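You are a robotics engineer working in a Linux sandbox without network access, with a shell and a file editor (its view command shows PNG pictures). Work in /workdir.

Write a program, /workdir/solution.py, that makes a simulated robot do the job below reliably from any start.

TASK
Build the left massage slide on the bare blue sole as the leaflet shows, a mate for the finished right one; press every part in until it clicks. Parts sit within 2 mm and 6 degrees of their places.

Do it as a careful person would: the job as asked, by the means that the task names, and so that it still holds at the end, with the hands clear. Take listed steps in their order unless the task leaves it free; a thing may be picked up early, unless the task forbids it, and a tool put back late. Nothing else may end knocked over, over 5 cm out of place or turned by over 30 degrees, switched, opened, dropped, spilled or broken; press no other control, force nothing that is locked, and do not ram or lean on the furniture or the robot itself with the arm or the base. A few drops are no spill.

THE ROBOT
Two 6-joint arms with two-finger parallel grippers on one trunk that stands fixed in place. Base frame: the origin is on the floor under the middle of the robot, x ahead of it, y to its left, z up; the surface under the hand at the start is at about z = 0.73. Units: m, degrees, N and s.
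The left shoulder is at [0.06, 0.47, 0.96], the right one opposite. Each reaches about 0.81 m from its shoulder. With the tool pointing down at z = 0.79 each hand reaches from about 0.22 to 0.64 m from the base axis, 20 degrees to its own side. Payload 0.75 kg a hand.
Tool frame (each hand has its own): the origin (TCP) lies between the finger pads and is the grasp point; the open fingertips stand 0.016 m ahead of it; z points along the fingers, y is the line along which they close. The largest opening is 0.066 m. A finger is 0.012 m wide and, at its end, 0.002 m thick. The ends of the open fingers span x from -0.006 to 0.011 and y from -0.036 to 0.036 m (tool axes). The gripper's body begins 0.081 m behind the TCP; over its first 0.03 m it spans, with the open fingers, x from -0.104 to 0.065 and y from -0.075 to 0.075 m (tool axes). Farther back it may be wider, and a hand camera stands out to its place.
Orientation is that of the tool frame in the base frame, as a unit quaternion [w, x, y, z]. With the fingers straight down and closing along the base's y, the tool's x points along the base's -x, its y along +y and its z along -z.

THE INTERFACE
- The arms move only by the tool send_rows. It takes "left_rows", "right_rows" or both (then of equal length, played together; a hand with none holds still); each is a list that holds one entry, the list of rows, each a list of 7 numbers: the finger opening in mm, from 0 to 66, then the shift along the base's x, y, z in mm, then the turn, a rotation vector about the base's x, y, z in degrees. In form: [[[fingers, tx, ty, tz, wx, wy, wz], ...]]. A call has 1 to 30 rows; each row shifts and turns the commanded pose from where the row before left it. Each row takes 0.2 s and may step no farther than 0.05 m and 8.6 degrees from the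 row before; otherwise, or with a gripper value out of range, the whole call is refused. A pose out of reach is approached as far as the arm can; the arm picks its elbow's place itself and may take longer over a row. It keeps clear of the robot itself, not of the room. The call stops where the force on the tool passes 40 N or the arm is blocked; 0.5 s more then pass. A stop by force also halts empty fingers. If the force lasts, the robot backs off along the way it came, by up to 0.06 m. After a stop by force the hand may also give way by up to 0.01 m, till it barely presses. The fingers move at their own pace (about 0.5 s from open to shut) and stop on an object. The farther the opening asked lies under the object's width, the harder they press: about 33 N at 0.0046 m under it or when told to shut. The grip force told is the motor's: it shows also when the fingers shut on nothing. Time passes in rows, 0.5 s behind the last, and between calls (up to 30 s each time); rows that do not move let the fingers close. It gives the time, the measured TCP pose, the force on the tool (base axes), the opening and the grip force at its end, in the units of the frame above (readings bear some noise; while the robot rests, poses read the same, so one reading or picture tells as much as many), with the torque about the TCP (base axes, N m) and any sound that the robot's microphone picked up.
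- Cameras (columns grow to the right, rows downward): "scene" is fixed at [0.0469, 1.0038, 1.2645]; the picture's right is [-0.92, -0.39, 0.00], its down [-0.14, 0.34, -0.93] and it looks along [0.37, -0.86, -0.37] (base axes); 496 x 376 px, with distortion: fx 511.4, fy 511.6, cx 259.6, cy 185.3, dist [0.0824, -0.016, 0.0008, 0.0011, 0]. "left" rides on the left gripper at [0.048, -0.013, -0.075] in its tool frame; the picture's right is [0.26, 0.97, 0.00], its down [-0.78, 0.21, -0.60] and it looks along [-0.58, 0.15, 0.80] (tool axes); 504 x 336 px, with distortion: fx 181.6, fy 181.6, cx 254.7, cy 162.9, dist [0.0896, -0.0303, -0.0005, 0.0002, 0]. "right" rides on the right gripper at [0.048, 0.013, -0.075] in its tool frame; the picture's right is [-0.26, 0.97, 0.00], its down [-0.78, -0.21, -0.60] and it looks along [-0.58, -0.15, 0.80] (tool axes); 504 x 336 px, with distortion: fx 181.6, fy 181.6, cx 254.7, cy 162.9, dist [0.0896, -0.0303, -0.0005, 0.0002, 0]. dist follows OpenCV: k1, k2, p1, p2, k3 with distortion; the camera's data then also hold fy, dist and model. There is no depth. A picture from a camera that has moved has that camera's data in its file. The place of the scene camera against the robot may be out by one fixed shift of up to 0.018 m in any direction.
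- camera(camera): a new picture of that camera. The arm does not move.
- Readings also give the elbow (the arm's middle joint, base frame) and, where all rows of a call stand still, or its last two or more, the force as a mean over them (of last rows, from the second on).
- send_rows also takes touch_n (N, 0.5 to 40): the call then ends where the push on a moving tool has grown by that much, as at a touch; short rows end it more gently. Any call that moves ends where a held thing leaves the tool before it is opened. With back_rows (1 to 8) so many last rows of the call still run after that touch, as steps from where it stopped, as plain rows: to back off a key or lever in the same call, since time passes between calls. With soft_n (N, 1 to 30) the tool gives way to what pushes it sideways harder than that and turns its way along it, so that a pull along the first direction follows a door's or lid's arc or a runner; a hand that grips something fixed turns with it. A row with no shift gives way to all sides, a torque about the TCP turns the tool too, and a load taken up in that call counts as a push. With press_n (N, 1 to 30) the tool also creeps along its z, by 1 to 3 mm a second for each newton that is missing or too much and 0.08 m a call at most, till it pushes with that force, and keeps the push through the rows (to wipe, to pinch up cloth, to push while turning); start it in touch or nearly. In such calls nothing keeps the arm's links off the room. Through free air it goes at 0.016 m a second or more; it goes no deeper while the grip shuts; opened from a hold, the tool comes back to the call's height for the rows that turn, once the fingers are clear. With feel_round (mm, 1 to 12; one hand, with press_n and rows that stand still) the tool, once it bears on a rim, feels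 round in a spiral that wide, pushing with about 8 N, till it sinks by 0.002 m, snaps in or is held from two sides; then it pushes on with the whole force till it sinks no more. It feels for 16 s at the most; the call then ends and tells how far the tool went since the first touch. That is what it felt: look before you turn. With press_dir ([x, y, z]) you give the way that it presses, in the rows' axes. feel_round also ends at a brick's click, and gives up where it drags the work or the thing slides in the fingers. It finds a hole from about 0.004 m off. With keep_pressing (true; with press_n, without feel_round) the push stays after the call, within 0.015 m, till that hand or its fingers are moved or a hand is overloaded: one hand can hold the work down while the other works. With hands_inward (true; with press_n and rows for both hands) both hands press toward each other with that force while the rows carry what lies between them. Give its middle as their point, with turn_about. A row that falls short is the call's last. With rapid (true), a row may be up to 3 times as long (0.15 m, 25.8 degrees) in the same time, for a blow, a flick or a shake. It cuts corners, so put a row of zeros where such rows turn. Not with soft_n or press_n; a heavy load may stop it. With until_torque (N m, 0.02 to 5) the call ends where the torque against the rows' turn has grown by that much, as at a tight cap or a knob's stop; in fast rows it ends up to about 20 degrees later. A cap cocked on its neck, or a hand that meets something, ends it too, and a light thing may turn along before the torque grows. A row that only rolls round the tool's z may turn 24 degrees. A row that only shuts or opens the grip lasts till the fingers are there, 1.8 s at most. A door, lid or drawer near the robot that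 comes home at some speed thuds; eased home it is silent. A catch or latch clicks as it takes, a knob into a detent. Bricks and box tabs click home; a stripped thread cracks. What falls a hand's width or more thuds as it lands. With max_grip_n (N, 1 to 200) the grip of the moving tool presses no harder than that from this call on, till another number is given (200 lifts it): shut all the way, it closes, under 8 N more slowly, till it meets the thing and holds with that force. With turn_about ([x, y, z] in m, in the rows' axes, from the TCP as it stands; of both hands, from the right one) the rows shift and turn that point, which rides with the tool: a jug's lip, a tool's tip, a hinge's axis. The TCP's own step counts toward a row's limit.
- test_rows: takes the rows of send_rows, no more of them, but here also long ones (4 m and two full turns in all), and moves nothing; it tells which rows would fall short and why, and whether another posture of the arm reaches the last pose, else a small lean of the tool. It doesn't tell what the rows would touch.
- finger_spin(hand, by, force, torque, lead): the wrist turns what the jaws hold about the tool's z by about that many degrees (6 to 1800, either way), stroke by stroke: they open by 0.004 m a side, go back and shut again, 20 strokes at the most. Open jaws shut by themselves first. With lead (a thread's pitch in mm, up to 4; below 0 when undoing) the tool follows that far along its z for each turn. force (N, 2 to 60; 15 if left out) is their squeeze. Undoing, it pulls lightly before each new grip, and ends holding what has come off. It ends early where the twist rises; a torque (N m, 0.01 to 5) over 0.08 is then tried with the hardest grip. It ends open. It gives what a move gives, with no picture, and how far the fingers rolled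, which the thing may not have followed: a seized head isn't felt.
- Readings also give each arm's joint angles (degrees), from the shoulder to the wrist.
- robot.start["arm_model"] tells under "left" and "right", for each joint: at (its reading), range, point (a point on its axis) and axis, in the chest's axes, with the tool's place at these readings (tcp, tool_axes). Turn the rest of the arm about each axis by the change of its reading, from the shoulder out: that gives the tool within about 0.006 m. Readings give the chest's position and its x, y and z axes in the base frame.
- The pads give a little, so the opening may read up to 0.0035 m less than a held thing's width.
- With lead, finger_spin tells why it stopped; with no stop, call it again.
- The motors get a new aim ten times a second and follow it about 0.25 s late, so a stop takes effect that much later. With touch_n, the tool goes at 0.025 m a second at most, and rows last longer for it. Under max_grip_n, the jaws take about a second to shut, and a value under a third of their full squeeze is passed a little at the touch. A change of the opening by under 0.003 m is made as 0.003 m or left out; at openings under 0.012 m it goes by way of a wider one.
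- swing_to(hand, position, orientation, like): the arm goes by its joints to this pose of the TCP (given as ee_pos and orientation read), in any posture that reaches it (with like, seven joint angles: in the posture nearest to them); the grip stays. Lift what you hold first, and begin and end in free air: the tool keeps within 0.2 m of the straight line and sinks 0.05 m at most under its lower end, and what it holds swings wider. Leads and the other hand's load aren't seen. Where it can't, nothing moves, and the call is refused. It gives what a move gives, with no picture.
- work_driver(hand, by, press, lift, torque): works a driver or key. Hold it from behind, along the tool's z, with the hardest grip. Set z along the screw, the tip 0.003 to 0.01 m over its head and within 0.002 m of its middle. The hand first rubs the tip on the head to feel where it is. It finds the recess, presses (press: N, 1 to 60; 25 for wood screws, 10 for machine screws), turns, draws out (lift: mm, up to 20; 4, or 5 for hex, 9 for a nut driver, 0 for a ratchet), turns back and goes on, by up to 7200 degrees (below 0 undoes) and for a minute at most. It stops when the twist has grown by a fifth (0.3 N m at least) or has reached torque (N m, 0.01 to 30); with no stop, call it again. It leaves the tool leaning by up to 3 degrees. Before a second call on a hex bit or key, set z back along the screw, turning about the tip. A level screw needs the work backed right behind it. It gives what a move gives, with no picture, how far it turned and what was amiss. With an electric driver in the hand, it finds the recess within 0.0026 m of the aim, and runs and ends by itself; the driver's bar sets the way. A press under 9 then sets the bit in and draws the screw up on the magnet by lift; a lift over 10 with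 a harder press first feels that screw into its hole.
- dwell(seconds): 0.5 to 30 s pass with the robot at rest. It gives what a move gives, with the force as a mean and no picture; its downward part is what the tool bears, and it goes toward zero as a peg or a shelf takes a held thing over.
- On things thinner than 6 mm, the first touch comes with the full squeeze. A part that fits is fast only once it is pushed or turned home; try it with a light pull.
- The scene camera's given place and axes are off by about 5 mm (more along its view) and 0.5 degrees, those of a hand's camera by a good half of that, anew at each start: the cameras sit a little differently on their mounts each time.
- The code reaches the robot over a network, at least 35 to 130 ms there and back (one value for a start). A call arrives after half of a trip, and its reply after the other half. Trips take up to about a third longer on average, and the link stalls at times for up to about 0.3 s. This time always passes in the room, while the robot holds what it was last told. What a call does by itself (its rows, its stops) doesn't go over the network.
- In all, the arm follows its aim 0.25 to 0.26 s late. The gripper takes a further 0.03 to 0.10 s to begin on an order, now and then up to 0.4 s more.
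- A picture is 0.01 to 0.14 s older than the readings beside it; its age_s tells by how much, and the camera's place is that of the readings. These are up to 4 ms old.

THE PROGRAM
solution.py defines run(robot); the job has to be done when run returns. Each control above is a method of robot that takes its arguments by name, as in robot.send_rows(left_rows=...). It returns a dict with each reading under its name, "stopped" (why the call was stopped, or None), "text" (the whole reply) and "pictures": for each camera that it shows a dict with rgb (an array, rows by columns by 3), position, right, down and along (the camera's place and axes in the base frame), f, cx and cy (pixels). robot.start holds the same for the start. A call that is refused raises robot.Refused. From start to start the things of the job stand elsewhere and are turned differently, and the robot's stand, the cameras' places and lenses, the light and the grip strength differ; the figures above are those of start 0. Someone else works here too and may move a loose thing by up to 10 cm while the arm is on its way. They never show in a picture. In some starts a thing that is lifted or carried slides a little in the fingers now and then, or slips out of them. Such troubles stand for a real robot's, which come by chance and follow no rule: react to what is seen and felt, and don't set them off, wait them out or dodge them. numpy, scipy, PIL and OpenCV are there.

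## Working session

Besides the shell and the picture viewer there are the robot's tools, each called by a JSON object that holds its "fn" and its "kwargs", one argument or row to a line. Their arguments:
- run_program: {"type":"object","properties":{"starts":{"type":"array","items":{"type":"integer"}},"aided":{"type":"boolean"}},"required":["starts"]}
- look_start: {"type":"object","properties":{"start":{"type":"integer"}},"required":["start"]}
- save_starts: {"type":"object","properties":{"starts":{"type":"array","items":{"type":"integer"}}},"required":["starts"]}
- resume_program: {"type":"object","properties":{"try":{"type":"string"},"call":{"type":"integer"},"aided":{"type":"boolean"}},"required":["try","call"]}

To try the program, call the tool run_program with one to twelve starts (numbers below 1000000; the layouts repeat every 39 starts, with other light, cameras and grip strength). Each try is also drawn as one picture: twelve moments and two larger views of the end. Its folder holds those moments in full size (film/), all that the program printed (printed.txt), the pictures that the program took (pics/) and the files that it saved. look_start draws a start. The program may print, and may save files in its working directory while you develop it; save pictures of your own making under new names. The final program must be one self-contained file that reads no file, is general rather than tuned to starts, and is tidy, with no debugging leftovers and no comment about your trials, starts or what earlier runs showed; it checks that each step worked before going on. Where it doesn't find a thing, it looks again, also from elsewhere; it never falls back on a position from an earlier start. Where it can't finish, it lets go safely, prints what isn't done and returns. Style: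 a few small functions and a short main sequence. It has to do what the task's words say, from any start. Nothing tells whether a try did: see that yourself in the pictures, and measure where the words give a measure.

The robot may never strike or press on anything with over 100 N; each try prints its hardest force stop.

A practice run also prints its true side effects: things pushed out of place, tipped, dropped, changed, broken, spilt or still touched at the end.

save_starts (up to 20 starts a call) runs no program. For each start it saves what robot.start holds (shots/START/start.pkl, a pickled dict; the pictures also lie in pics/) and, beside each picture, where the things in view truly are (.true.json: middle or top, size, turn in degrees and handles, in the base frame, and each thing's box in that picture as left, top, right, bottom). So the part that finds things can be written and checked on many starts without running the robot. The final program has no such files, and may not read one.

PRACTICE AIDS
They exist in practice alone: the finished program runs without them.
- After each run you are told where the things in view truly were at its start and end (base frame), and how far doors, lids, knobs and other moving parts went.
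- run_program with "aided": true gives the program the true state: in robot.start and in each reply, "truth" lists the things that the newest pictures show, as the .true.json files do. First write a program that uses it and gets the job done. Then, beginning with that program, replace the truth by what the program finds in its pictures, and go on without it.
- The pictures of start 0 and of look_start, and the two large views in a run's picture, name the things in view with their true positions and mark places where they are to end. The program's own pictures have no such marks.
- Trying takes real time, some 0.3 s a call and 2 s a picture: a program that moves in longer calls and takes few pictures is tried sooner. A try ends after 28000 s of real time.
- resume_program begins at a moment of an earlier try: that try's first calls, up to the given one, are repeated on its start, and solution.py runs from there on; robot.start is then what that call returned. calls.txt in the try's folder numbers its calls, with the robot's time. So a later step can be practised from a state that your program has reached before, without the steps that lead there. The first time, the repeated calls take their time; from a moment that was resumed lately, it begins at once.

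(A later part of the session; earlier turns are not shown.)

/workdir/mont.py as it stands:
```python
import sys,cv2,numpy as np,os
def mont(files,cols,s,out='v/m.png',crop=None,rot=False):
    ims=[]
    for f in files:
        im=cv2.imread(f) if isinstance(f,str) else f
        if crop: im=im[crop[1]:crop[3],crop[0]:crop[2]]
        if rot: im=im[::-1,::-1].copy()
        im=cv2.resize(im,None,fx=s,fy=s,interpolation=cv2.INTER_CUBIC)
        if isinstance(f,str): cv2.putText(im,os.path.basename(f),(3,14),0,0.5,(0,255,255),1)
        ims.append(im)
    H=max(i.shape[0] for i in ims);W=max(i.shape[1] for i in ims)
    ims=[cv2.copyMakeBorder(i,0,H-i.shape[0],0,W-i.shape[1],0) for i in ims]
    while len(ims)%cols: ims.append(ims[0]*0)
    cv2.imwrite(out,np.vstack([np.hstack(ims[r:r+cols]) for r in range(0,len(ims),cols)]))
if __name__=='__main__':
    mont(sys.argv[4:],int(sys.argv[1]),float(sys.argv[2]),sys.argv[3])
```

View /workdir/runs/027_start90/film.png

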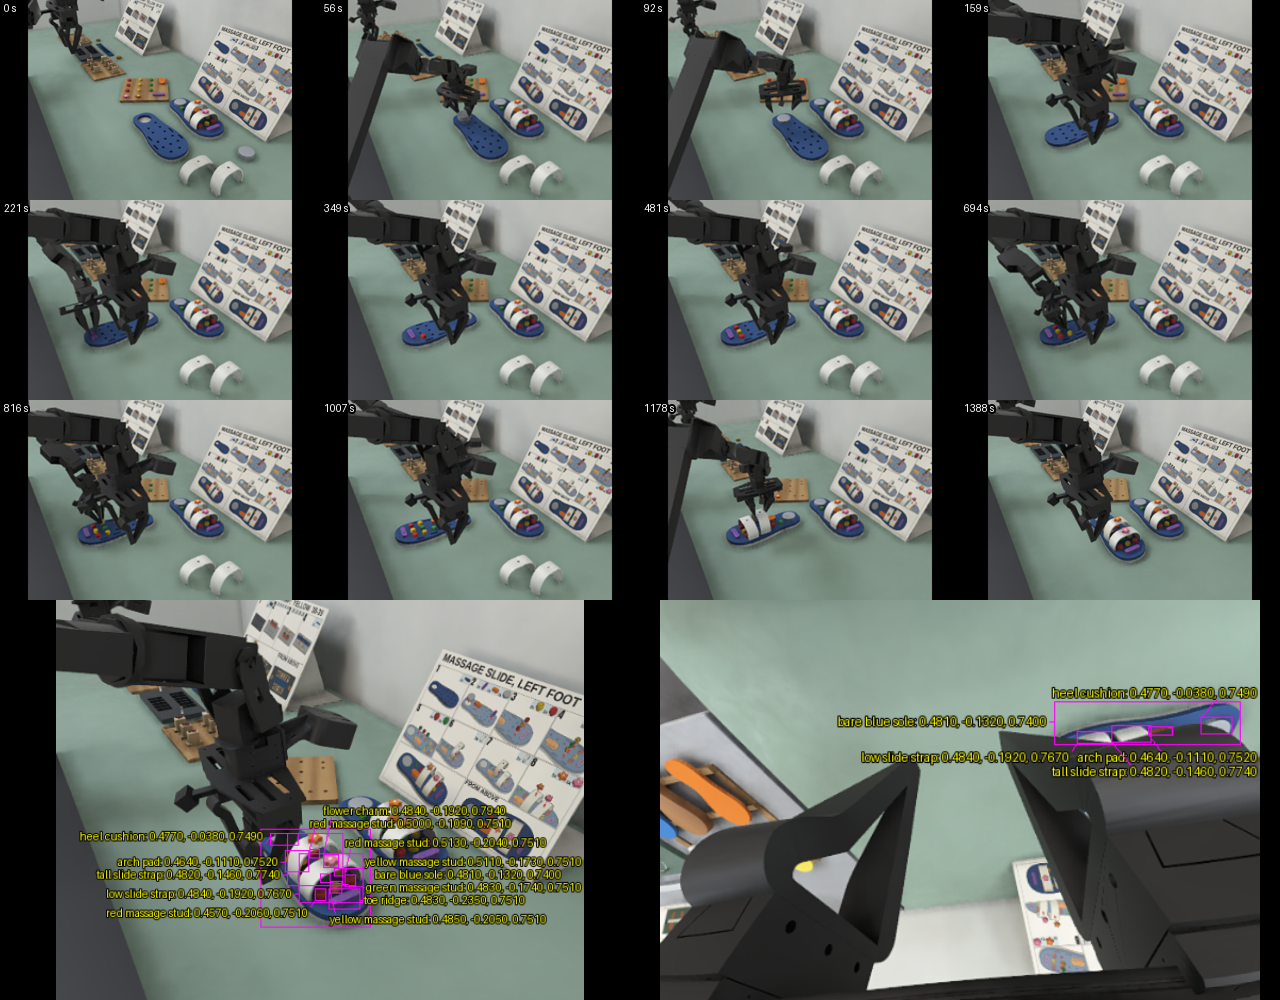

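```bash
cd /workdir; for s in 97 81 90; do echo "#### $s"; grep -n -B9 -A3 "trying again" runs/027_start$s/log.txt | cut -c1-260; done
```

```text
#### 97
272-== mount star after call 598 real 1513
273-plan star w 24 tilt 35 q 44.8 62.8 50.1 -39.5 57.3 79.3
274-  see board 556.9 212.7 751.8 17.5 -1.1 -2.9 d127 [0.99 n257]
275-  see board 556.7 209.8 751.1 17.0 -1.1 -2.9 d128 [1.00 n201]
276-  see board 556.4 209.3 751.1 17.1 -1.2 -3.0 d129 [1.00 n198]
277-    nudge tcp 576.3 110.5 767.4 F3 | tcp 577.7 107.6 766.9 F1 | tcp 577.1 110.0 766.8 F1 | tcp 575.9 109.9 765.6 F2 
278-    grip 0 gap 0.0 tcp 573.8 108.5 764.4 F1 
279-    push 0: tcp 574.8 107.3 766.6 F2 
280-    grip 33 gap 33.0 tcp 574.9 107.4 766.6 F1 
281:the grip on the board missed: trying again
282-plan star w 24 tilt 35 q 44.9 62.6 50.5 -40.8 57.1 81.1
283-  match board 0.72 576.5 216.3 751.0 24.0 -0.5 -3.7 
284-  see board 576.5 216.3 751.0 24.0 -0.5 -3.7 d130 [0.74 n251]
--
288-  match board 0.7 577.2 215.5 750.8 24.2 -0.3 -4.0 
289-  see board 577.2 215.5 750.8 24.2 -0.3 -4.0 d132 [0.72 n225]
290-    follow err -4.3 0.6 19.5 -0.9 -0.5 -0.4 tcp 605.5 120.0 787.5 F2 left hand out of reach, approached as far as the arm can: row 6 (row 6: joint 2 at its end (1 is at the shoulder); short by 0.004 m and 0.0 degrees) q 42.7 70.4 30.7 -37.2 69.2 76.4
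291-    nudge tcp 607.7 120.5 782.7 F1 | tcp 608.6 121.8 778.6 F1 | tcp 608.3 120.2 774.1 F0 | tcp 608.9 120.4 772.9 F1 | tcp 609.0 119.7 771.5 F1 | tcp 608.7 119.8 769.7 F1 | tcp 609.9 120.4 769.8 F1 | tcp 608.4 121.1 765.7 F0 left hand out of reach, approach
292-    grip 0 gap 21.9 tcp 610.8 119.6 765.2 F6 
293-  match board 0.54 570.7 210.6 749.8 24.0 -1.5 -3.8 
294-  see board 577.2 215.5 750.8 24.2 -0.3 -4.0 d133 [0.56 n124]
295-    push 0: tcp 609.2 108.9 772.0 F1 | 0: tcp 610.2 111.5 771.9 F2 
296-    grip 33 gap 33.0 tcp 611.4 113.1 771.9 F1 
297:the board is not where it was: trying again
298-  match board 0.94 567.8 223.2 738.3 24.6 -0.1 -3.6 d134 [0.96 n293]
299-plan star w 24 tilt 40 q 43.1 66.7 44.4 -43.5 59.8 87.2
300-  match board 0.62 579.6 211.7 750.7 24.8 -0.2 -3.9 
301-  see board 571.3 209.8 751.5 24.4 -1.3 -2.6 d135 [0.65 n231]
302-  match board 0.55 584.5 211.8 750.7 24.5 -0.4 -5.0 
303-  see board 571.3 209.8 751.5 24.4 -1.3 -2.6 d136 [0.58 n211]
304:the board is not where it was: trying again
305-  match board 0.84 567.7 223.2 739.2 24.6 0.0 -3.5 d137 [0.85 n344]
306-plan star w 24 tilt 40 q 43.1 66.7 44.3 -43.5 59.8 87.3
307-  match board 0.62 575.3 210.4 750.7 24.7 -0.6 -3.2 
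--
311-    follow err -11.5 -1.4 19.7 -1.9 -0.4 -0.3 tcp 605.1 113.8 793.4 F1 left hand out of reach, approached as far as the arm can: row 2 (row 2: joint 2 at its end (1 is at the shoulder); short by 0.004 m and 0.0 degrees) q 44.4 70.6 31.3 -42.9 68.9 80.7
312-  match board 0.63 583.5 211.7 750.4 24.8 -0.5 -4.7 
313-  see board 584.1 211.9 750.3 24.7 -0.4 -4.7 d140 [0.65 n227]
314-    follow err -14.9 9.0 1.0 -0.9 -0.2 -0.6 tcp 601.8 124.6 766.9 F-1  q 44.0 70.0 37.9 -44.9 64.7 84.3
315-    nudge tcp 613.2 117.5 772.3 F2 | tcp 613.9 116.9 768.1 F2 | tcp 615.0 117.4 767.4 F4 | tcp 616.4 116.4 767.3 F5 | tcp 616.5 116.5 767.3 F8 
316-    grip 0 gap 16.5 tcp 619.8 117.1 769.3 F7 
317-    STOPPED stopped in row 4 (left hand): the held thing left the tool; the commanded pose is now the measured one | tcp 616.6 108.1 774.1 F1 stopped in row 4 (left hand): the held thing left the tool; the commanded pose is now the measured one gap 0.0
318-    push 0: tcp 616.6 108.1 774.1 F1 stopped in row 4 (left hand): the held thing left the tool; the commanded pose is now the measured one
319-    grip 33 gap 33.0 tcp 616.8 108.0 774.6 F-0 
320:the grip on the board missed: trying again
321-plan star w 24 tilt 35 q 37.1 61.2 52.9 -29.1 39.3 42.9
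322-  see board 566.5 213.9 752.0 21.4 0.6 -2.3 d141 [0.95 n139]
323-  see board 569.0 209.4 746.6 21.9 -0.9 -3.3 d142 [0.78 n206]
#### 81
265-DONE flower
266-== mount star after call 579 real 1472
267-plan star w 24 tilt 20 q 44.4 50.4 70.1 -23.1 48.0 58.6
268-  see board 515.9 217.8 750.3 1.1 -1.5 -2.5 d124 [0.98 n254]
269-  see board 514.5 215.6 749.4 0.9 -1.5 -2.6 d125 [0.98 n222]
270-  see board 513.5 214.3 749.8 0.8 -1.3 -2.7 d126 [0.98 n210]
271-    grip 0 gap 0.0 tcp 507.6 111.1 768.2 F3 
272-    push 0: tcp 507.6 111.1 768.1 F4 
273-    grip 33 gap 33.0 tcp 507.7 111.4 767.6 F1 
274:the grip on the board missed: trying again
275-plan star w 24 tilt 20 q 44.2 49.8 71.2 -22.9 47.7 58.5
276-  see board 518.9 217.6 749.3 2.2 -1.5 -3.1 d127 [0.93 n256]
277-  see board 517.8 215.5 749.4 2.0 -1.2 -2.9 d128 [0.89 n218]
#### 90
49-plan toe ridge w 15 tilt 30 q 35.8 60.2 53.3 -8.8 37.3 16.3
50-  see board 578.6 217.8 733.0 -24.1 3.7 3.3 d24 [0.94 n561]
51-  see board 582.0 218.4 735.3 -24.3 4.0 3.5 d25 [0.99 n510]
52-  see board 583.2 219.2 735.5 -24.2 3.8 3.4 d26 [0.99 n417]
53-    nudge tcp 622.2 106.4 760.6 F3 
54-    grip 0 gap 13.9 tcp 622.9 105.6 761.1 F2 
55-  see board 584.1 219.7 736.1 -24.1 3.9 3.4 d27 [0.98 n316]
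56-  match sole 0.12 448.5 -78.0 745.4 -96.2 -6.7 -1.6 
57-  see sole 409.0 -48.9 750.9 -89.0 1.9 0.4 d28 [0.99 n74] [0.99 n74] rel 3.0 -4.0 55.3 -1.2 -0.4 -0.3 | slip 1.1 -0.1 -0.4 -0.0 -0.1 0.1
58:the sole is not where it was: trying again
59-  match sole 0.84 393.8 -38.6 745.2 -83.6 3.7 1.2 d29 [0.84 n960]
60-  match sole 0.67 410.1 -22.4 740.3 -81.1 4.3 0.0 
61-  see sole 410.1 -22.4 740.3 -81.1 4.3 0.0 d30 [0.97 n74] [0.67 n580] rel 3.8 -25.7 50.2 3.7 -0.7 -2.7 | slip 1.0 -0.1 -0.4 0.1 -0.1 -0.0
```

```bash
cd /workdir && python - <<'EOF'
import cv2,numpy as np,glob
fs=[glob.glob(f'runs/027_start{s}/d{n:03d}*')[0] for s,n in [(97,129),(97,130),(97,132),(97,133),(97,140),(97,141),(81,126),(81,127),(81,130)]]
from mont import mont
mont(fs,3,1.2,crop=(300,60,800,460))
EOF
sed -n 320,345p runs/027_start97/log.txt | cut -c1-300;  sed -n 275,290p runs/027_start81/log.txt | cut -c1-300; for s in 114 100 98 78 86 90; do grep -A7 "plan star" runs/027_start$s/log.txt | cut -c1-200; done
```

```text
the grip on the board missed: trying again
plan star w 24 tilt 35 q 37.1 61.2 52.9 -29.1 39.3 42.9
  see board 566.5 213.9 752.0 21.4 0.6 -2.3 d141 [0.95 n139]
  see board 569.0 209.4 746.6 21.9 -0.9 -3.3 d142 [0.78 n206]
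  see board 568.2 207.5 746.6 22.1 -1.2 -3.2 d143 [0.83 n187]
    nudge tcp 605.3 112.6 763.7 F2 | tcp 603.5 112.4 763.0 F1 | tcp 604.6 113.6 763.1 F2 | tcp 604.3 113.7 762.6 F2 | tcp 603.9 114.4 760.4 F4 
    grip 0 gap 22.2 tcp 603.1 114.1 760.6 F4 
  see board 569.2 206.1 745.8 22.7 -1.7 -3.3 d144 [0.90 n124]
  see sole 402.7 -32.8 743.2 -95.1 -1.1 -2.5 d145 [0.86 n59] [0.89 n638] rel -0.2 -1.1 56.5 -3.1 -0.6 0.6 | slip 0.1 0.1 0.2 -0.3 -0.2 1.6
  see sole 401.4 -33.5 743.9 -95.2 -1.4 -2.6 d146 [0.80 n60] [0.82 n745] rel -1.3 3.0 24.3 -0.1 -0.4 0.2 | slip 0.3 0.1 0.0 -0.3 -0.2 1.6
  see sole 401.0 -34.4 744.4 -95.2 -1.4 -2.4 d147 [0.80 n60] [0.83 n674] rel -0.4 -0.4 13.8 0.2 0.1 -0.0 | slip 0.3 0.1 0.0 -0.2 -0.1 1.6
    nudge -0.4 -0.4 10.2 F2 | -0.4 -1.2 7.1 F2 | -0.4 -0.9 5.8 F1 | -0.2 -0.6 5.8 F2 | 0.7 0.3 5.2 F3 | 1.3 -0.1 4.9 F3 | 0.8 -0.8 3.5 F1 | 0.4 -1.1 1.8 F2 
    push 8: 0.4 -1.0 -0.2 F10 | 14: 0.7 -0.8 -0.1 F9 | 20: 0.4 -0.9 -1.0 F20 heard: snap| 0: 0.2 -1.6 -1.1 F2 
    grip 33 gap 33.0 tcp 384.7 -33.7 820.7 F3 
DONE star
== move_sole  after call 697 real 1726
plan tall strap w 34 tilt 0 q 53.5 48.1 61.0 0.0 70.9 -31.2
    follow err -6.8 1.3 -15.6 -1.2 1.3 0.2 tcp 377.0 -31.3 863.4 F-1  q 53.9 42.8 62.0 0.6 74.2 -31.2
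  see sole 402.6 -30.7 749.5 -90.8 -2.2 -0.7 d148 [0.93 n1657]
  see sole 401.9 -31.1 749.4 -90.7 -2.2 -0.6 d149 [0.93 n1404]
  see sole 400.8 -31.1 749.2 -90.6 -2.1 -0.7 d150 [0.90 n1318]
    nudge tcp 382.1 -28.6 816.6 F1 | tcp 382.8 -28.4 814.8 F2 | tcp 383.8 -27.9 814.4 F3 | tcp 382.4 -27.0 813.4 F2 
    grip 0 gap 32.7 tcp 382.1 -27.4 813.0 F5 
  see sole 400.3 -31.3 749.1 -90.6 -2.1 -0.7 d151 [0.88 n1091]
    push 4: tcp 406.4 -113.0 816.9 F-3 | 0: tcp 407.1 -112.5 816.9 F-2 
    grip 43 gap 42.9 tcp 408.0 -111.3 817.1 F-2 
plan star w 24 tilt 20 q 44.2 49.8 71.2 -22.9 47.7 58.5
  see board 518.9 217.6 749.3 2.2 -1.5 -3.1 d127 [0.93 n256]
  see board 517.8 215.5 749.4 2.0 -1.2 -2.9 d128 [0.89 n218]
  see board 517.4 214.5 749.4 1.9 -1.3 -2.8 d129 [0.90 n208]
    nudge tcp 514.2 114.2 765.9 F2 | tcp 513.7 114.2 763.7 F2 
    grip 0 gap 22.0 tcp 513.7 113.8 763.8 F4 
  see board 516.7 214.0 749.4 1.9 -1.2 -2.6 d130 [0.81 n125]
  see sole 396.1 -19.8 746.8 -93.8 -3.0 -2.3 d131 [0.32 n60] [0.91 n1294] rel 4.3 2.9 63.7 -2.1 -0.5 -1.2 | slip -0.0 0.5 0.6 0.1 -0.0 -1.1
  see sole 392.9 -21.6 747.1 -94.0 -2.8 -2.1 d132 [0.34 n59] [0.89 n1239] rel -2.8 3.1 16.3 -0.4 0.8 0.4 | slip -0.0 0.6 0.5 0.1 -0.0 -1.0
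  see sole 392.6 -22.6 747.0 -94.1 -2.9 -2.1 d133 [0.33 n58] [0.88 n1192] rel 0.6 -0.1 13.0 0.1 -0.0 0.3 | slip 0.0 0.4 0.5 0.1 -0.1 -0.7
    nudge -1.2 0.0 11.0 F2 | 0.2 -2.1 9.4 F2 | -0.2 0.4 8.6 F2 | -0.9 -0.6 7.1 F1 | -0.9 -0.5 7.0 F3 | 0.6 1.4 7.1 F4 | 0.4 1.2 7.0 F4 | -0.8 -0.5 6.5 F2 | -0.7 -0.5 6.3 F2 | -0.4 -0.7 4.4 F2 | -0.0 0.1 4.1 F3 | 0.5 -0.1 2.4 F3 
    push 8: 0.7 0.1 2.1 F10 | 14: 0.6 0.3 2.0 F14 | 20: 0.1 0.1 1.1 F18 heard: snap| 0: 0.0 -0.3 1.2 F6 | 0: -0.2 -0.5 1.3 F-3 
    grip 33 gap 32.8 tcp 372.9 -18.1 825.3 F-2 
DONE star
== move_sole  after call 627 real 1581
plan tall strap w 34 tilt 5 q 53.9 45.6 65.9 2.9 64.3 -33.1
plan star w 24 tilt 20 q 50.9 44.6 80.8 -22.2 55.8 107.6
  see board 411.7 210.8 737.2 7.2 -0.6 3.2 d127 [0.95 n310]
  see board 410.9 212.8 737.4 7.3 -0.5 3.1 d128 [1.00 n282]
  see board 410.5 213.5 736.8 7.4 -0.5 3.1 d129 [1.00 n272]
    nudge tcp 424.1 116.9 764.2 F3 | tcp 423.8 117.8 761.0 F3 
    grip 0 gap 22.4 tcp 423.4 118.3 760.5 F3 
  see board 409.7 214.9 736.9 7.5 -0.8 3.0 d130 [0.97 n213]
  see sole 384.2 -51.0 754.5 -86.9 0.4 2.9 d131 [0.92 n65] [0.94 n1068] rel 1.0 1.6 45.4 -2.3 1.0 -0.2 | slip -0.3 0.1 0.2 0.1 -0.2 -0.3
plan star w 24 tilt 25 q 41.6 54.1 63.9 -25.5 53.0 74.0
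  see board 512.6 232.7 742.1 18.5 1.8 0.3 d121 [0.99 n224]
  see board 514.1 232.8 742.1 18.5 1.6 0.2 d122 [0.99 n199]
  see board 514.4 232.9 741.8 18.6 1.6 0.2 d123 [0.99 n190]
    nudge tcp 540.1 136.4 762.6 F3 | tcp 540.1 136.0 760.4 F3 
    grip 0 gap 22.4 tcp 540.8 134.8 760.4 F2 
  see board 516.9 232.7 741.9 18.7 1.7 -0.2 d124 [0.93 n112]
  see sole 386.1 -35.7 753.9 -92.5 1.3 0.7 d125 [0.40 n62] [0.87 n1254] rel 3.0 3.1 50.7 -3.0 0.6 0.7 | slip -0.0 -0.0 -0.0 0.0 -0.3 -0.1
plan star w 24 tilt 20 q 42.3 55.6 59.6 -20.3 55.7 62.6
  see board 576.5 215.9 747.3 -24.4 0.9 -2.6 d121 [0.99 n308]
  see board 576.6 214.1 746.9 -24.5 0.7 -2.6 d122 [0.98 n286]
  see board 576.9 213.1 747.3 -24.6 0.8 -2.8 d123 [0.97 n268]
    nudge tcp 537.4 121.1 764.7 F3 | tcp 538.0 120.1 764.5 F2 | tcp 538.5 120.3 764.4 F2 | tcp 537.5 122.9 761.6 F2 
    grip 0 gap 22.4 tcp 537.7 123.1 761.6 F2 
  see board 577.3 212.7 747.0 -24.5 0.9 -2.8 d124 [0.82 n212]
  SLID [np.float64(0.47), np.float64(0.66), np.float64(0.59)]
plan star w 24 tilt 20 q 37.5 52.8 65.1 -13.7 44.1 39.9
  see board 576.3 223.5 740.6 -6.5 -0.6 1.8 d124 [1.00 n233]
  see board 575.5 224.8 740.6 -6.5 -0.5 1.8 d125 [0.99 n229]
  see board 575.7 225.7 740.7 -6.6 -0.7 1.7 d126 [0.99 n205]
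    nudge tcp 559.3 127.4 765.4 F3 | tcp 559.1 127.2 763.4 F3 
    grip 0 gap 22.3 tcp 559.3 127.0 763.1 F3 
  see board 577.2 225.1 740.2 -6.9 -0.8 1.3 d127 [0.94 n121]
  see sole 388.7 -38.4 751.5 -91.6 -0.8 1.3 d128 [0.59 n66] [0.89 n1319] rel 5.3 -0.8 51.6 -2.6 0.0 -0.3 | slip 0.2 -0.0 -0.1 -0.0 -0.0 0.3
plan star w 24 tilt 25 q 39.6 50.7 70.6 -23.0 41.3 55.5
  see board 489.2 209.6 742.1 36.4 0.3 0.8 d140 [0.96 n227]
  see board 489.0 209.8 742.2 36.4 0.4 1.0 d141 [0.98 n199]
  see board 489.1 210.2 742.1 36.3 0.5 0.9 d142 [0.99 n186]
    nudge tcp 551.1 128.8 766.0 F2 | tcp 550.3 128.6 764.9 F2 | tcp 549.0 130.7 761.1 F3 
    grip 0 gap 22.4 tcp 549.6 130.7 762.0 F5 
  see board 492.1 211.4 741.8 36.0 0.8 0.9 d143 [0.96 n127]
  see sole 386.2 -25.6 749.9 -88.7 1.6 -1.6 d144 [0.88 n59] [0.90 n965] rel 1.0 1.8 52.4 -2.6 -0.4 -0.1 | slip -0.2 0.1 0.1 -0.2 -0.2 -0.3
plan star w 24 tilt 25 q 39.7 53.1 66.1 -22.2 49.0 67.3
  see board 575.6 223.0 731.9 -22.5 3.5 2.9 d165 [0.97 n309]
  see board 576.8 226.6 731.7 -22.3 3.3 2.6 d166 [0.99 n293]
  see board 578.3 227.3 732.1 -22.2 3.2 2.6 d167 [0.99 n278]
    nudge tcp 542.2 135.9 757.6 F2 
    grip 0 gap 22.4 tcp 543.8 135.5 757.5 F2 
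  see board 579.5 227.5 732.7 -21.7 3.3 2.4 d168 [1.00 n217]
  see sole 408.4 -35.5 746.7 -83.4 4.7 1.0 d169 [0.90 n63] [0.88 n1021] rel -3.5 -2.6 43.5 -1.6 -0.3 0.6 | slip 0.2 0.1 -0.4 0.0 -0.1 0.0
```

View /workdir/v/m.png

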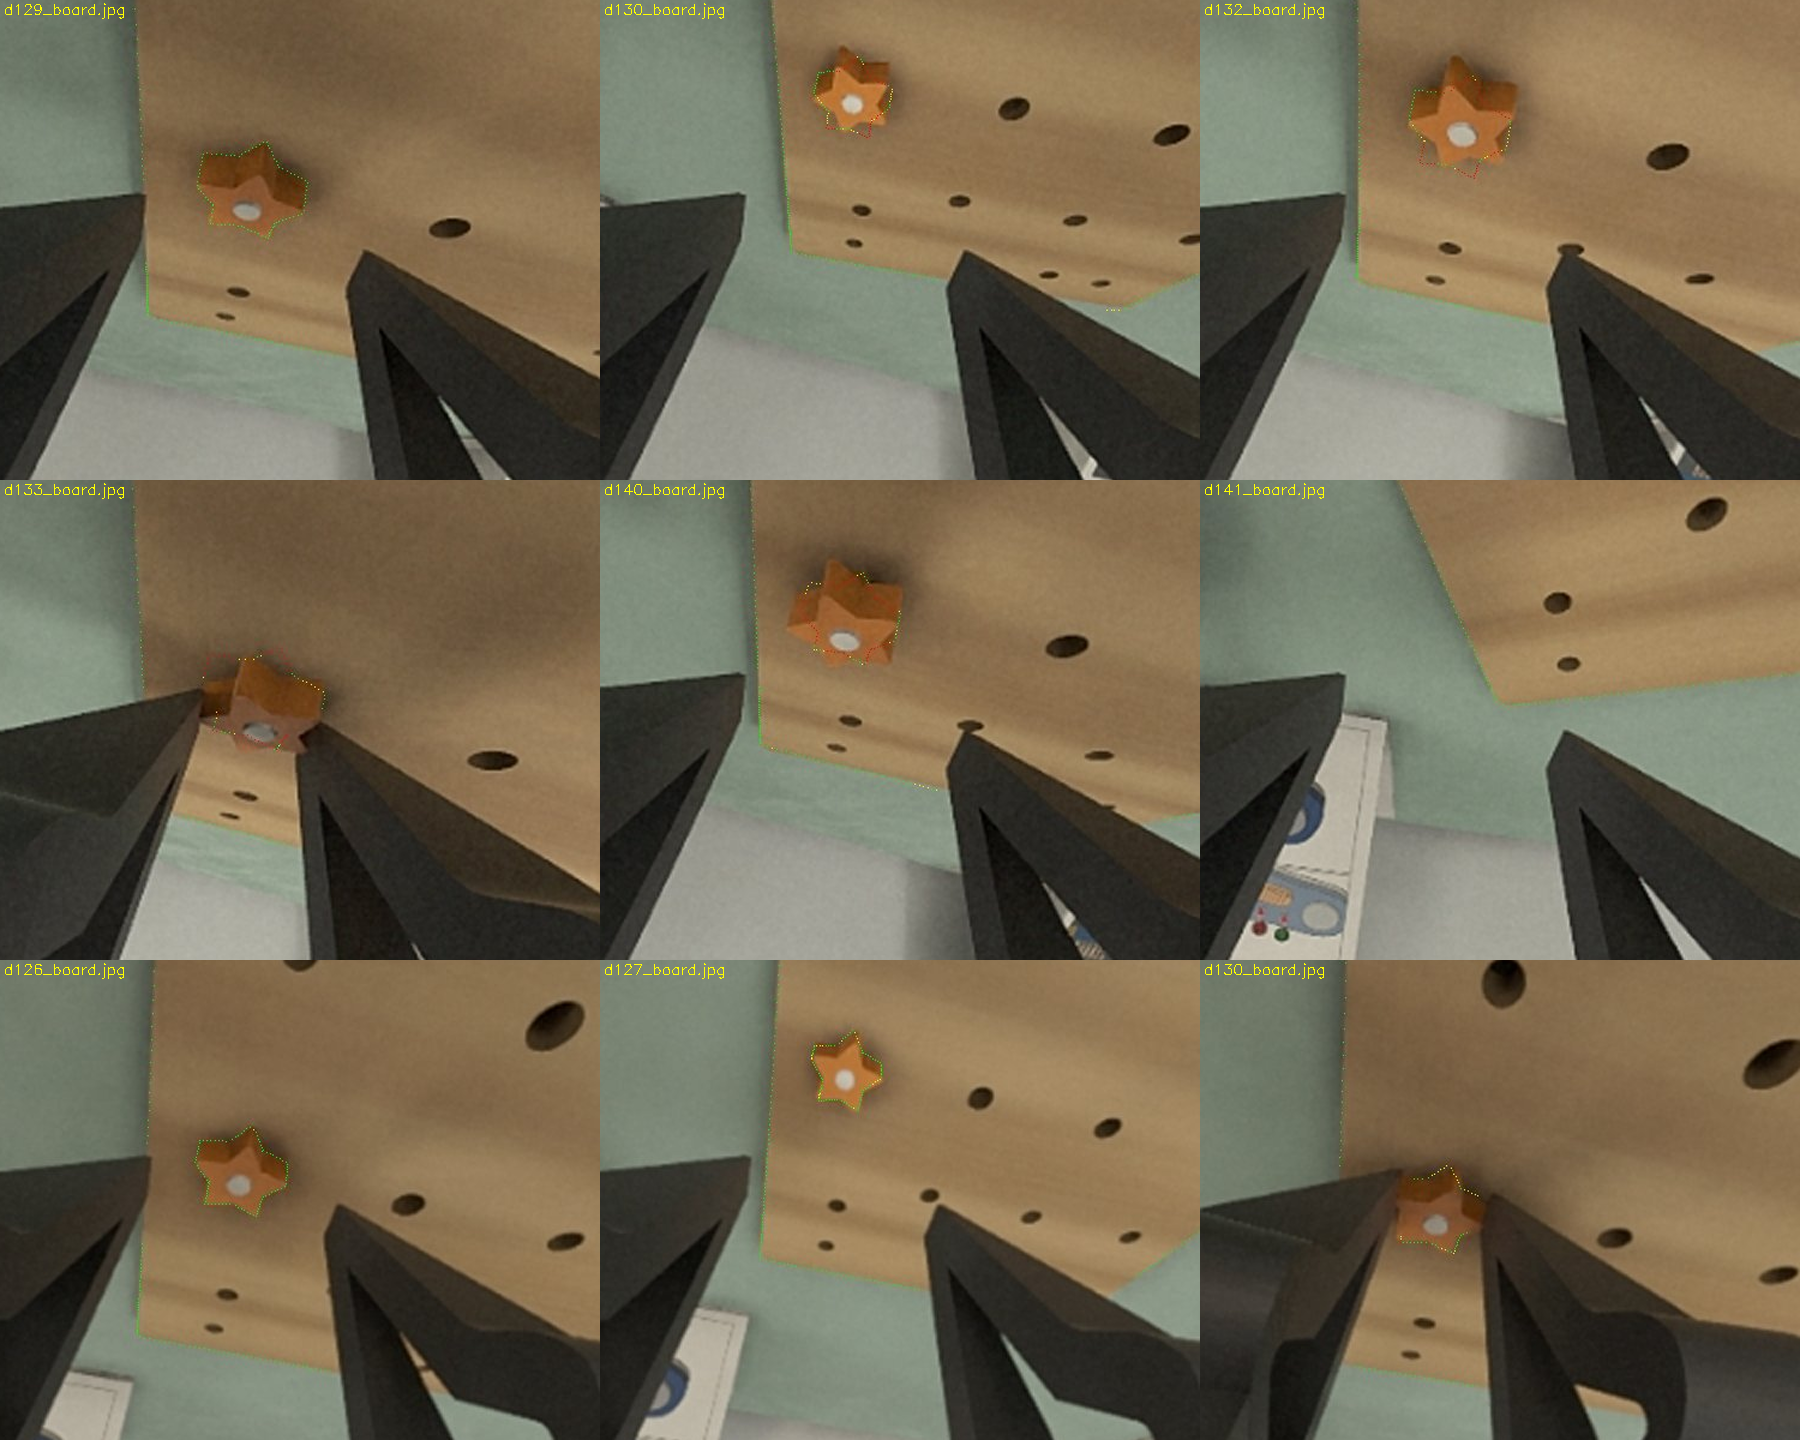

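```bash
cd /workdir && grep -A1 SLID runs/027*/log.txt | cut -c9-230 | sed 's/np.float64//g' | grep -v '^$'; python tab.py 027 | cut -c1-220
```

```text
_start100/log.txt:  SLID [(0.78), (0.94), (0.97)]
_start100/log.txt-  see sole 403.3 -38.2 751.1 -91.6 1.6 -0.4 d84 [0.97 n35] [0.97 n549] rel -2.0 0.6 24.2 1.3 -2.5 50.5 | slip 0.4 0.9 -0.0 0.2 -3.8 0.5
_start100/log.txt:  SLID [(0.69), (0.87), (0.89)]
_start100/log.txt-  see sole 399.5 -34.8 752.7 -92.4 1.9 -0.6 d90 [0.89 n38] [0.93 n500] rel 3.6 2.8 39.8 0.9 -3.6 10.7 | slip 1.6 1.6 -1.6 2.4 -3.9 0.1
_start78/log.txt:  SLID [(0.73), (0.91), (0.88)]
_start78/log.txt-  see sole 405.7 -52.1 750.6 -87.9 -0.2 1.2 d42 [0.91 n32] [0.96 n779] rel -0.0 2.8 28.2 2.0 -4.5 -9.6 | slip 0.9 0.5 -1.0 2.6 -4.5 -0.0
_start81/log.txt:  SLID [(0.76), (0.88), (0.94)]
_start81/log.txt-  see sole 408.8 -37.0 751.7 -92.7 -2.7 -2.7 d63 [0.94 n32] [0.96 n723] rel -4.1 3.0 20.7 -2.8 -5.2 120.4 | slip -0.3 -1.6 -1.5 -6.2 0.0 -0.0
_start81/log.txt:  SLID [(0.79), (0.97), (0.85)]
_start81/log.txt-  see sole 405.6 -34.2 751.0 -94.0 -2.5 -2.6 d71 [0.97 n34] [0.93 n681] rel -0.5 0.3 16.3 -1.1 -3.6 99.8 | slip 0.5 -0.0 0.2 -3.5 -1.3 0.2
_start81/log.txt:  SLID [(0.81), (1.0), (0.89)]
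_start81/log.txt-  see sole 402.1 -24.4 749.3 -96.0 -2.3 -3.4 d94 [1.00 n36] [0.97 n549] rel -3.4 4.2 25.4 -3.1 -4.4 150.3 | slip -0.2 -1.4 -0.4 -4.3 1.4 0.1
_start86/log.txt:  SLID [(0.69), (0.88), (0.85)]
_start86/log.txt-  see sole 403.5 -40.2 749.4 -84.7 1.1 -0.7 d49 [0.88 n41] [1.00 n783] rel 5.4 -2.1 49.3 -1.9 -3.8 51.0 | slip -0.1 0.2 -2.2 -2.1 -3.6 0.0
_start86/log.txt:  SLID [(0.64), (0.83), (0.83)]
_start86/log.txt-  see sole 396.2 -34.0 751.4 -89.3 1.8 -0.8 d109 [0.83 n35] [0.94 n620] rel -0.1 -1.1 37.8 -0.2 -2.5 20.3 | slip 0.7 0.5 -0.3 0.8 -4.0 0.1
_start90/log.txt:  SLID [(0.68), (0.97), (0.94)]
_start90/log.txt-  see sole 398.2 -22.8 745.4 -84.1 4.9 0.2 d69 [0.97 n34] [0.96 n732] rel -2.7 0.6 22.8 2.7 -4.1 0.0 | slip 1.5 1.0 -0.6 2.9 -5.0 0.1
_start90/log.txt:  SLID [(0.75), (0.97), (0.97)]
_start90/log.txt-  see sole 400.5 -14.4 743.0 -84.9 4.0 0.9 d83 [0.97 n36] [0.97 n713] rel 0.9 1.5 16.3 2.8 -5.1 69.9 | slip 2.7 -0.2 -2.3 -0.0 -5.5 -0.2
_start90/log.txt:  SLID [(0.75), (0.97), (0.97)]
_start90/log.txt-  see sole 391.5 -14.0 745.6 -87.0 4.5 0.7 d117 [0.97 n38] [0.97 n559] rel -0.6 1.0 26.6 2.0 -4.0 70.9 | slip 1.3 -0.0 -0.7 -0.7 -4.7 0.1
_start97/log.txt:  SLID [(0.78), (0.97), (0.94)]
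_start97/log.txt-  see sole 408.9 -47.4 752.0 -93.2 -2.0 -2.6 d42 [0.97 n34] [0.94 n694] rel -0.9 3.4 29.1 -2.7 -4.4 130.3 | slip 0.4 -0.5 -0.2 -4.6 0.7 0.2
_start97/log.txt:  SLID [(0.74), (0.91), (0.94)]
_start97/log.txt-  see sole 406.0 -43.8 750.9 -94.7 -1.7 -2.9 d63 [0.94 n34] [0.96 n695] rel -3.5 3.9 23.0 -2.5 -4.5 120.3 | slip 0.2 -1.3 -1.1 -5.1 -0.0 0.2
_start97/log.txt:  SLID [(0.8), (0.97), (0.97)]
_start97/log.txt-  see sole 405.2 -36.1 749.9 -96.1 -1.5 -3.4 d96 [0.97 n39] [0.92 n508] rel 0.1 1.9 44.1 -2.4 -6.8 159.7 | slip 0.2 -1.0 0.1 -4.8 2.8 0.1
_start98/log.txt:  SLID [(0.77), (0.97), (0.97)]
_start98/log.txt-  see sole 416.2 -48.6 752.6 -100.4 -1.4 -1.0 d48 [0.97 n34] [0.97 n624] rel 4.0 4.2 53.0 1.2 -6.1 70.7 | slip 0.6 -0.7 -0.4 -2.6 -4.5 -0.1
_start98/log.txt:  SLID [(0.63), (0.81), (0.82)]
_start98/log.txt-  see sole 411.4 -41.9 752.6 -102.7 -2.0 -1.1 d70 [0.82 n38] [0.94 n736] rel -3.8 3.8 22.4 0.7 -3.5 21.0 | slip 1.5 0.5 -1.2 0.1 -4.4 0.2
_start98/log.txt:  SLID [(0.76), (0.92), (0.94)]
_start98/log.txt-  see sole 411.8 -33.7 752.2 -103.7 -1.6 -2.1 d84 [0.94 n35] [0.94 n543] rel -3.3 2.7 22.8 1.7 -4.4 60.2 | slip 1.0 -0.0 -0.0 -0.9 -5.3 0.0
_start98/log.txt:  SLID [(0.74), (1.0), (0.95)]
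_start98/log.txt-  see sole 410.5 -28.4 751.9 -104.2 -1.3 -2.9 d91 [1.00 n38] [0.91 n451] rel -3.5 3.8 24.6 -0.5 -6.3 110.5 | slip 1.3 -1.0 -1.2 -4.7 -2.9 0.3
_start98/log.txt:  SLID [(0.47), (0.66), (0.59)]
_start98/log.txt-  see sole 407.2 -29.6 750.9 -104.9 -2.4 -1.0 d125 [0.66 n65] [0.94 n1010] rel 4.8 1.3 52.7 -2.3 -2.2 2.1 | slip -1.4 -0.3 1.9 1.1 -1.7 2.4
_start98/log.txt:  SLID [(0.63), (0.82), (0.75)]
_start98/log.txt-  see sole 405.3 -29.6 751.0 -105.0 -2.3 -1.4 d126 [0.82 n66] [0.88 n935] rel -4.0 3.1 25.8 -0.6 0.5 3.5 | slip -2.3 -0.3 2.0 0.1 -0.7 5.9
runs/027_start100/log.txt
   heel cushion 48 15 tries 1 7 sup [0.77, 0.84, 0.93] slip [-0.0, 0.0, -0.3, -0.3, 0.1, 0.1] [0.4, 1.0, 1.4, 1.0, -0.3, -0.3] ('-2.8', '0.3', '-1.3') 24 Dcushion
   green stud at 20, -1 17 25 tries 1 13 sup [0.85, 0.97, 0.91] slip [-0.1, 0.7, 0.3, 0.1, -0.5, 0.1] [0.4, 1.1, -0.1, 0.2, -3.8, 0.5] ('-1.7', '-0.9', '-0.5') 15 D-10
   red stud at 20, 20 17 25 tries 1 12 sup [0.89, 0.97, 1.0] slip [1.6, 1.6, -1.6, 2.4, -3.9, 0.1] [1.6, 1.7, -1.7, 2.5, -3.8, 0.1] ('-0.8', '-0.1', '-0.2') 14 D20
   star 24 25 tries 1 12 sup [0.4, 0.44, 0.44] slip [-0.0, -0.0, -0.0, 0.0, -0.3, -0.1] [0.0, -0.1, -0.1, 0.0, -0.3, 0.0] ('-1.6', '-0.3', '-2.0') 19 Dstar
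runs/027_start114/log.txt
   heel cushion 48 25 tries 1 9 sup [0.8, 0.9, 0.91] slip [0.2, -1.1, -0.1, 0.8, 0.3, 0.2] [0.5, -2.7, 1.6, -0.8, -0.3, -0.2] ('-1.5', '-1.2', '0.5') 18 Dcushion
   green stud at 20, 50 17 30 tries 2 30 sup [0.85, 0.8, 0.79] slip [-0.2, 0.6, 0.2, 0.4, -0.2, 0.1] [-0.2, 0.2, 0.3, 0.3, -0.1, 0.0] ('-2.3', '-0.8', '-1.6') 14 D50
   flower 24 10 tries 2 18 sup [0.98, 1.0, 0.95] slip [0.0, 0.2, 0.0, 0.0, 0.1, -0.3] [0.1, 0.0, -0.1, 0.0, -0.1, 0.2] ('-1.1', '0.3', '-0.2') 17 Dflower
runs/027_start78/log.txt
   heel cushion 48 20 tries 1 14 sup [0.83, 0.83, 0.9] slip [0.3, -0.1, -0.7, -0.4, -0.5, 0.0] [-1.0, 0.9, 1.4, 0.8, 1.0, -0.1] ('-1.7', '-3.4', '-0.3') 20 Dcushion
   arch pad 54 30 tries 1 9 sup [1.0, 0.99, 0.93] slip [-0.0, -1.1, -0.6, 0.1, -0.0, 0.3] [-0.1, -1.0, -0.5, -0.2, 0.0, 0.3] ('-0.8', '1.3', '-0.6') 19 Dpad
   red stud at 28, -75 17 20 tries 1 8 sup [0.79, 0.91, 0.91] slip [0.3, 0.4, -0.6, 0.2, -0.3, 0.0] [0.7, 0.3, -0.6, 2.6, -4.4, -0.0] ('-2.3', '-0.9', '-0.6') 22 D-75
   green stud at 0, -44 17 15 tries 2 15 sup [0.91, 0.88, 0.88] slip [0.7, -0.3, -0.4, -0.1, -0.4, -0.0] [0.3, -0.3, 0.1, -0.0, -0.1, -0.0] ('-2.6', '-1.0', '-0.5') 17 D-44
   red stud at 20, 20 17 25 tries 1 12 sup [0.58, 0.56, 0.66] slip [-0.2, 0.4, 0.2, 0.5, -0.2, 0.0] [-0.2, 0.3, 0.2, 0.4, -0.1, 0.0] ('-1.4', '-0.3', '-1.0') 19 D20
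   star 24 20 tries 1 7 sup [0.59, 0.57, 0.42] slip [0.2, -0.0, -0.1, -0.0, -0.0, 0.3] [0.1, -0.1, 0.1, -0.1, -0.1, 0.5] ('-0.0', '0.2', '-1.4') 20 Dstar
runs/027_start81/log.txt
   yellow stud at 28, - 17 20 tries 1 13 sup [0.79, 0.94, 0.97] slip [-0.4, -0.3, -0.5, -0.3, 0.1, -0.1] [-0.5, -0.9, -1.1, -5.8, 0.0, -0.0] ('-1.8', '-1.7', '-0.9') 21 D-44
   green stud at 0, -44 17 15 tries 1 9 sup [1.0, 0.88, 0.97] slip [0.4, 0.0, 0.2, -0.5, -0.2, 0.0] [0.5, -0.0, 0.2, -3.5, -1.3, 0.2] ('-1.2', '-1.8', '-0.7') 18 D-44
   yellow stud at -28,  17 5 tries 2 23 sup [0.82, 0.82, 0.82] slip [-0.2, 0.4, 0.1, 0.1, 0.1, 0.0] [-0.5, 0.5, 0.7, 0.1, 0.2, 0.0] ('-1.1', '-0.6', '0.2') 15 D-44
   red stud at 20, 20 17 25 tries 1 14 sup [0.81, 1.0, 1.0] slip [-0.2, -0.8, -0.0, -0.3, 0.0, -0.0] [-0.1, -1.3, -0.3, -4.1, 1.2, 0.1] ('-2.8', '-2.1', '-0.2') 14 D20
   star 24 20 tries 1 12 sup [0.32, 0.34, 0.33] slip [-0.0, 0.5, 0.6, 0.1, -0.0, -1.1] [0.0, 0.4, 0.5, 0.1, -0.1, -0.7] ('0.1', '0.1', '1.1') 18 Dstar
runs/027_start86/log.txt
   heel cushion 48 25 tries 1 8 sup [0.72, 0.79, 0.8] slip [0.7, 1.3, 0.9, 0.2, -0.3, 0.2] [1.6, 1.9, 1.9, 1.3, -1.0, 0.2] ('-0.0', '-1.2', '-1.1') 18 Dcushion
   toe ridge 15 25 tries 1 13 sup [0.83, 0.61, 0.66] slip [-1.0, -0.3, -1.5, -0.1, 0.5, -0.2] [-0.9, -0.1, -1.3, 0.0, -0.5, 0.2] ('-0.4', '-0.1', '0.5') 19 Dridge
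   yellow stud at 0, -7 17 15 tries 1 13 sup [0.88, 0.8, 0.88] slip [-0.1, 0.2, -2.2, -2.1, -3.6, 0.0] [-0.3, 0.4, -1.9, -2.1, -3.8, 0.0] ('-2.7', '-1.1', '0.5') 15 D-75
   green stud at 0, -44 17 15 tries 4 39 sup [0.89, 0.91, 0.91] slip [0.2, 0.2, 0.0, 0.0, -0.5, 0.0] [0.3, 0.4, 0.1, 0.0, -0.4, 0.0] ('-3.0', '-0.6', '-0.2') 21 D-44
   yellow stud at -28,  17 10 tries 4 30 sup [0.86, 0.91, 0.91] slip [-0.1, 0.5, 0.2, 0.0, -0.2, 0.0] [-0.1, 0.5, 0.3, 0.0, -0.1, 0.0] ('-4.2', '-1.3', '1.5') 20 D-44
   red stud at 20, 20 17 25 tries 1 12 sup [0.83, 0.89, 0.91] slip [0.7, 0.5, -0.3, 0.8, -4.0, 0.1] [1.0, 0.6, -0.5, 0.9, -4.1, 0.2] ('-2.3', '-0.7', '-1.0') 20 D20
runs/027_start90/log.txt
   heel cushion 48 20 tries 1 12 sup [0.58, 0.84, 0.91] slip [-0.1, 0.4, 0.6, -0.6, -0.3, -0.0] [-0.3, 1.5, 0.9, 0.5, 0.1, 0.1] ('-1.9', '-2.4', '-0.7') 17 Dcushion
   arch pad 54 35 tries 1 9 sup [0.92, 0.93, 0.88] slip [0.4, 0.8, -0.2, -0.6, -0.1, 2.7] [0.3, 0.8, -0.2, -0.6, -0.1, 3.3] ('0.8', '1.0', '-0.4') 23 Dpad
   red stud at -28, -75 17 5 tries 2 20 sup [1.0, 1.0, 0.94] slip [0.1, -0.3, -0.5, -0.0, 0.1, -0.0] [-0.2, -0.4, 0.1, -0.0, 0.1, -0.0] ('-1.6', '0.5', '0.2') 20 D-75
   yellow stud at 28, - 17 20 tries 2 25 sup [0.85, 0.97, 1.0] slip [1.0, 0.6, -0.1, 0.2, -0.4, -0.0] [1.3, 0.8, -0.4, 2.9, -4.9, 0.0] ('-2.8', '-0.7', '-0.5') 15 D-44
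   green stud at 0, -44 17 25 tries 7 77 sup [0.95, 0.86, 0.89] slip [1.0, -0.4, -0.9, -0.0, -0.5, -0.0] [1.0, -0.3, -0.8, -0.0, -0.4, -0.0] ('-3.3', '2.4', '-2.5') 20 D-44
   yellow stud at -28,  17 15 tries 3 32 sup [0.88, 0.9, 0.88] slip [0.9, -0.3, -0.3, 0.0, -0.4, -0.1] [0.6, -0.4, 0.3, 0.0, -0.3, -0.1] ('-2.4', '1.3', '-0.9') 19 D-44
   green stud at 20, -1 17 25 tries 1 13 sup [0.95, 0.97, 0.92] slip [0.7, -0.2, -0.4, -0.1, -0.5, -0.0] [1.0, -0.2, -0.5, -0.7, -4.4, 0.1] ('-2.1', '-0.2', '-0.2') 14 D-10
   red stud at 20, 20 17 20 tries 2 20 sup [0.97, 0.97, 1.0] slip [0.4, 0.3, -0.3, 0.4, -0.3, -0.0] [0.4, 0.3, -0.3, 0.5, -0.3, -0.0] ('-1.4', '0.1', '-0.5') 21 D20
   flower 24 20 tries 2 15 sup [1.0, 0.98, 0.93] slip [0.2, -0.4, -0.2, -0.1, 0.2, 0.0] [0.1, -0.3, -0.1, 0.1, -0.2, 0.2] ('-0.7', '1.1', '-0.1') 20 Dflower
runs/027_start97/log.txt
   toe ridge 52 40 tries 1 12 sup [0.96, 0.98, 0.98] slip [-0.4, -0.2, -0.2, -0.4, 0.2, 0.7] [-0.5, 0.1, -0.1, -0.2, 0.1, 0.3] ('-1.9', '-0.8', '0.0') 26 Dridge
   red stud at 28, -75 17 20 tries 1 11 sup [0.89, 0.97, 1.0] slip [0.3, -0.2, -0.0, -0.5, 0.1, 0.0] [0.4, -0.3, 0.1, -4.8, 0.8, 0.2] ('-0.4', '-1.0', '0.6') 15 D-75
   yellow stud at 28, - 17 20 tries 3 29 sup [0.76, 0.94, 0.91] slip [0.2, -0.0, -0.0, -0.6, -0.0, 0.0] [0.2, -1.1, -0.9, -5.0, -0.0, 0.2] ('-1.8', '-1.5', '-0.9') 15 D-44
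   red stud at 20, 20 17 25 tries 1 11 sup [0.97, 1.0, 1.0] slip [0.2, -1.0, 0.1, -4.8, 2.8, 0.1] [0.3, -0.9, 0.1, -4.8, 2.9, 0.1] ('-1.2', '-1.4', '-0.2') 16 D20
   flower 24 20 tries 1 9 sup [1.0, 1.0, 1.0] slip [0.4, -0.1, -0.2, -0.0, 0.2, 2.6] [0.4, -0.0, -0.1, -0.0, 0.2, 2.5] ('0.3', '-0.1', '1.2') 24 Dflower
   star 24 35 tries 1 8 sup [0.86, 0.8, 0.8] slip [0.1, 0.1, 0.2, -0.3, -0.2, 1.6] [0.3, 0.1, 0.0, -0.2, -0.1, 1.6] ('0.4', '-0.9', '-1.0') 20 Dstar
runs/027_start98/log.txt
   heel cushion 48 20 tries 1 13 sup [0.77, 0.9, 0.92] slip [0.1, 0.1, 0.3, -0.2, 0.2, -0.0] [0.4, 1.3, 1.5, 1.0, -0.3, 0.3] ('-1.3', '-2.2', '-0.9') 24 Dcushion
   arch pad 54 35 tries 1 8 sup [0.92, 0.91, 0.93] slip [0.2, -0.2, -0.2, 0.2, -0.1, 0.7] [0.1, -0.4, -0.3, 0.0, -0.0, 1.0] ('-2.6', '2.3', '-0.5') 19 Dpad
   yellow stud at 0, -7 17 15 tries 1 11 sup [0.97, 1.0, 0.94] slip [0.6, -0.7, -0.4, -2.6, -4.5, -0.1] [-0.1, -0.5, 0.6, -2.5, -4.3, -0.1] ('-1.6', '-1.6', '0.2') 18 D-75
   green stud at 0, -44 17 20 tries 1 13 sup [0.71, 0.82, 0.73] slip [0.3, 0.3, 0.1, 0.0, -0.5, 0.0] [1.3, 0.6, -1.0, 0.1, -4.4, 0.2] ('-2.8', '-3.3', '-1.4') 19 D-44
   green stud at 20, -1 17 20 tries 1 10 sup [0.85, 0.94, 0.92] slip [0.7, 0.2, 0.2, -0.1, -0.5, 0.0] [0.8, 0.2, 0.2, -0.9, -5.2, 0.0] ('-1.5', '-2.1', '-0.6') 13 D-10
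   red stud at 20, 20 17 25 tries 1 12 sup [0.85, 1.0, 1.0] slip [0.6, -0.3, -0.5, -0.3, -0.2, 0.0] [1.1, -0.7, -1.0, -4.6, -2.7, 0.2] ('-0.6', '-1.3', '-0.3') 15 D20
   star 24 20 tries 4 34 sup [0.66, 0.82, 0.87] slip [-1.4, -0.3, 1.9, 1.1, -1.7, 2.4] [-2.0, 0.1, 1.5, -0.0, -0.7, 7.1] ('-0.6', '-0.5', '0.7') 14 Dstar
```

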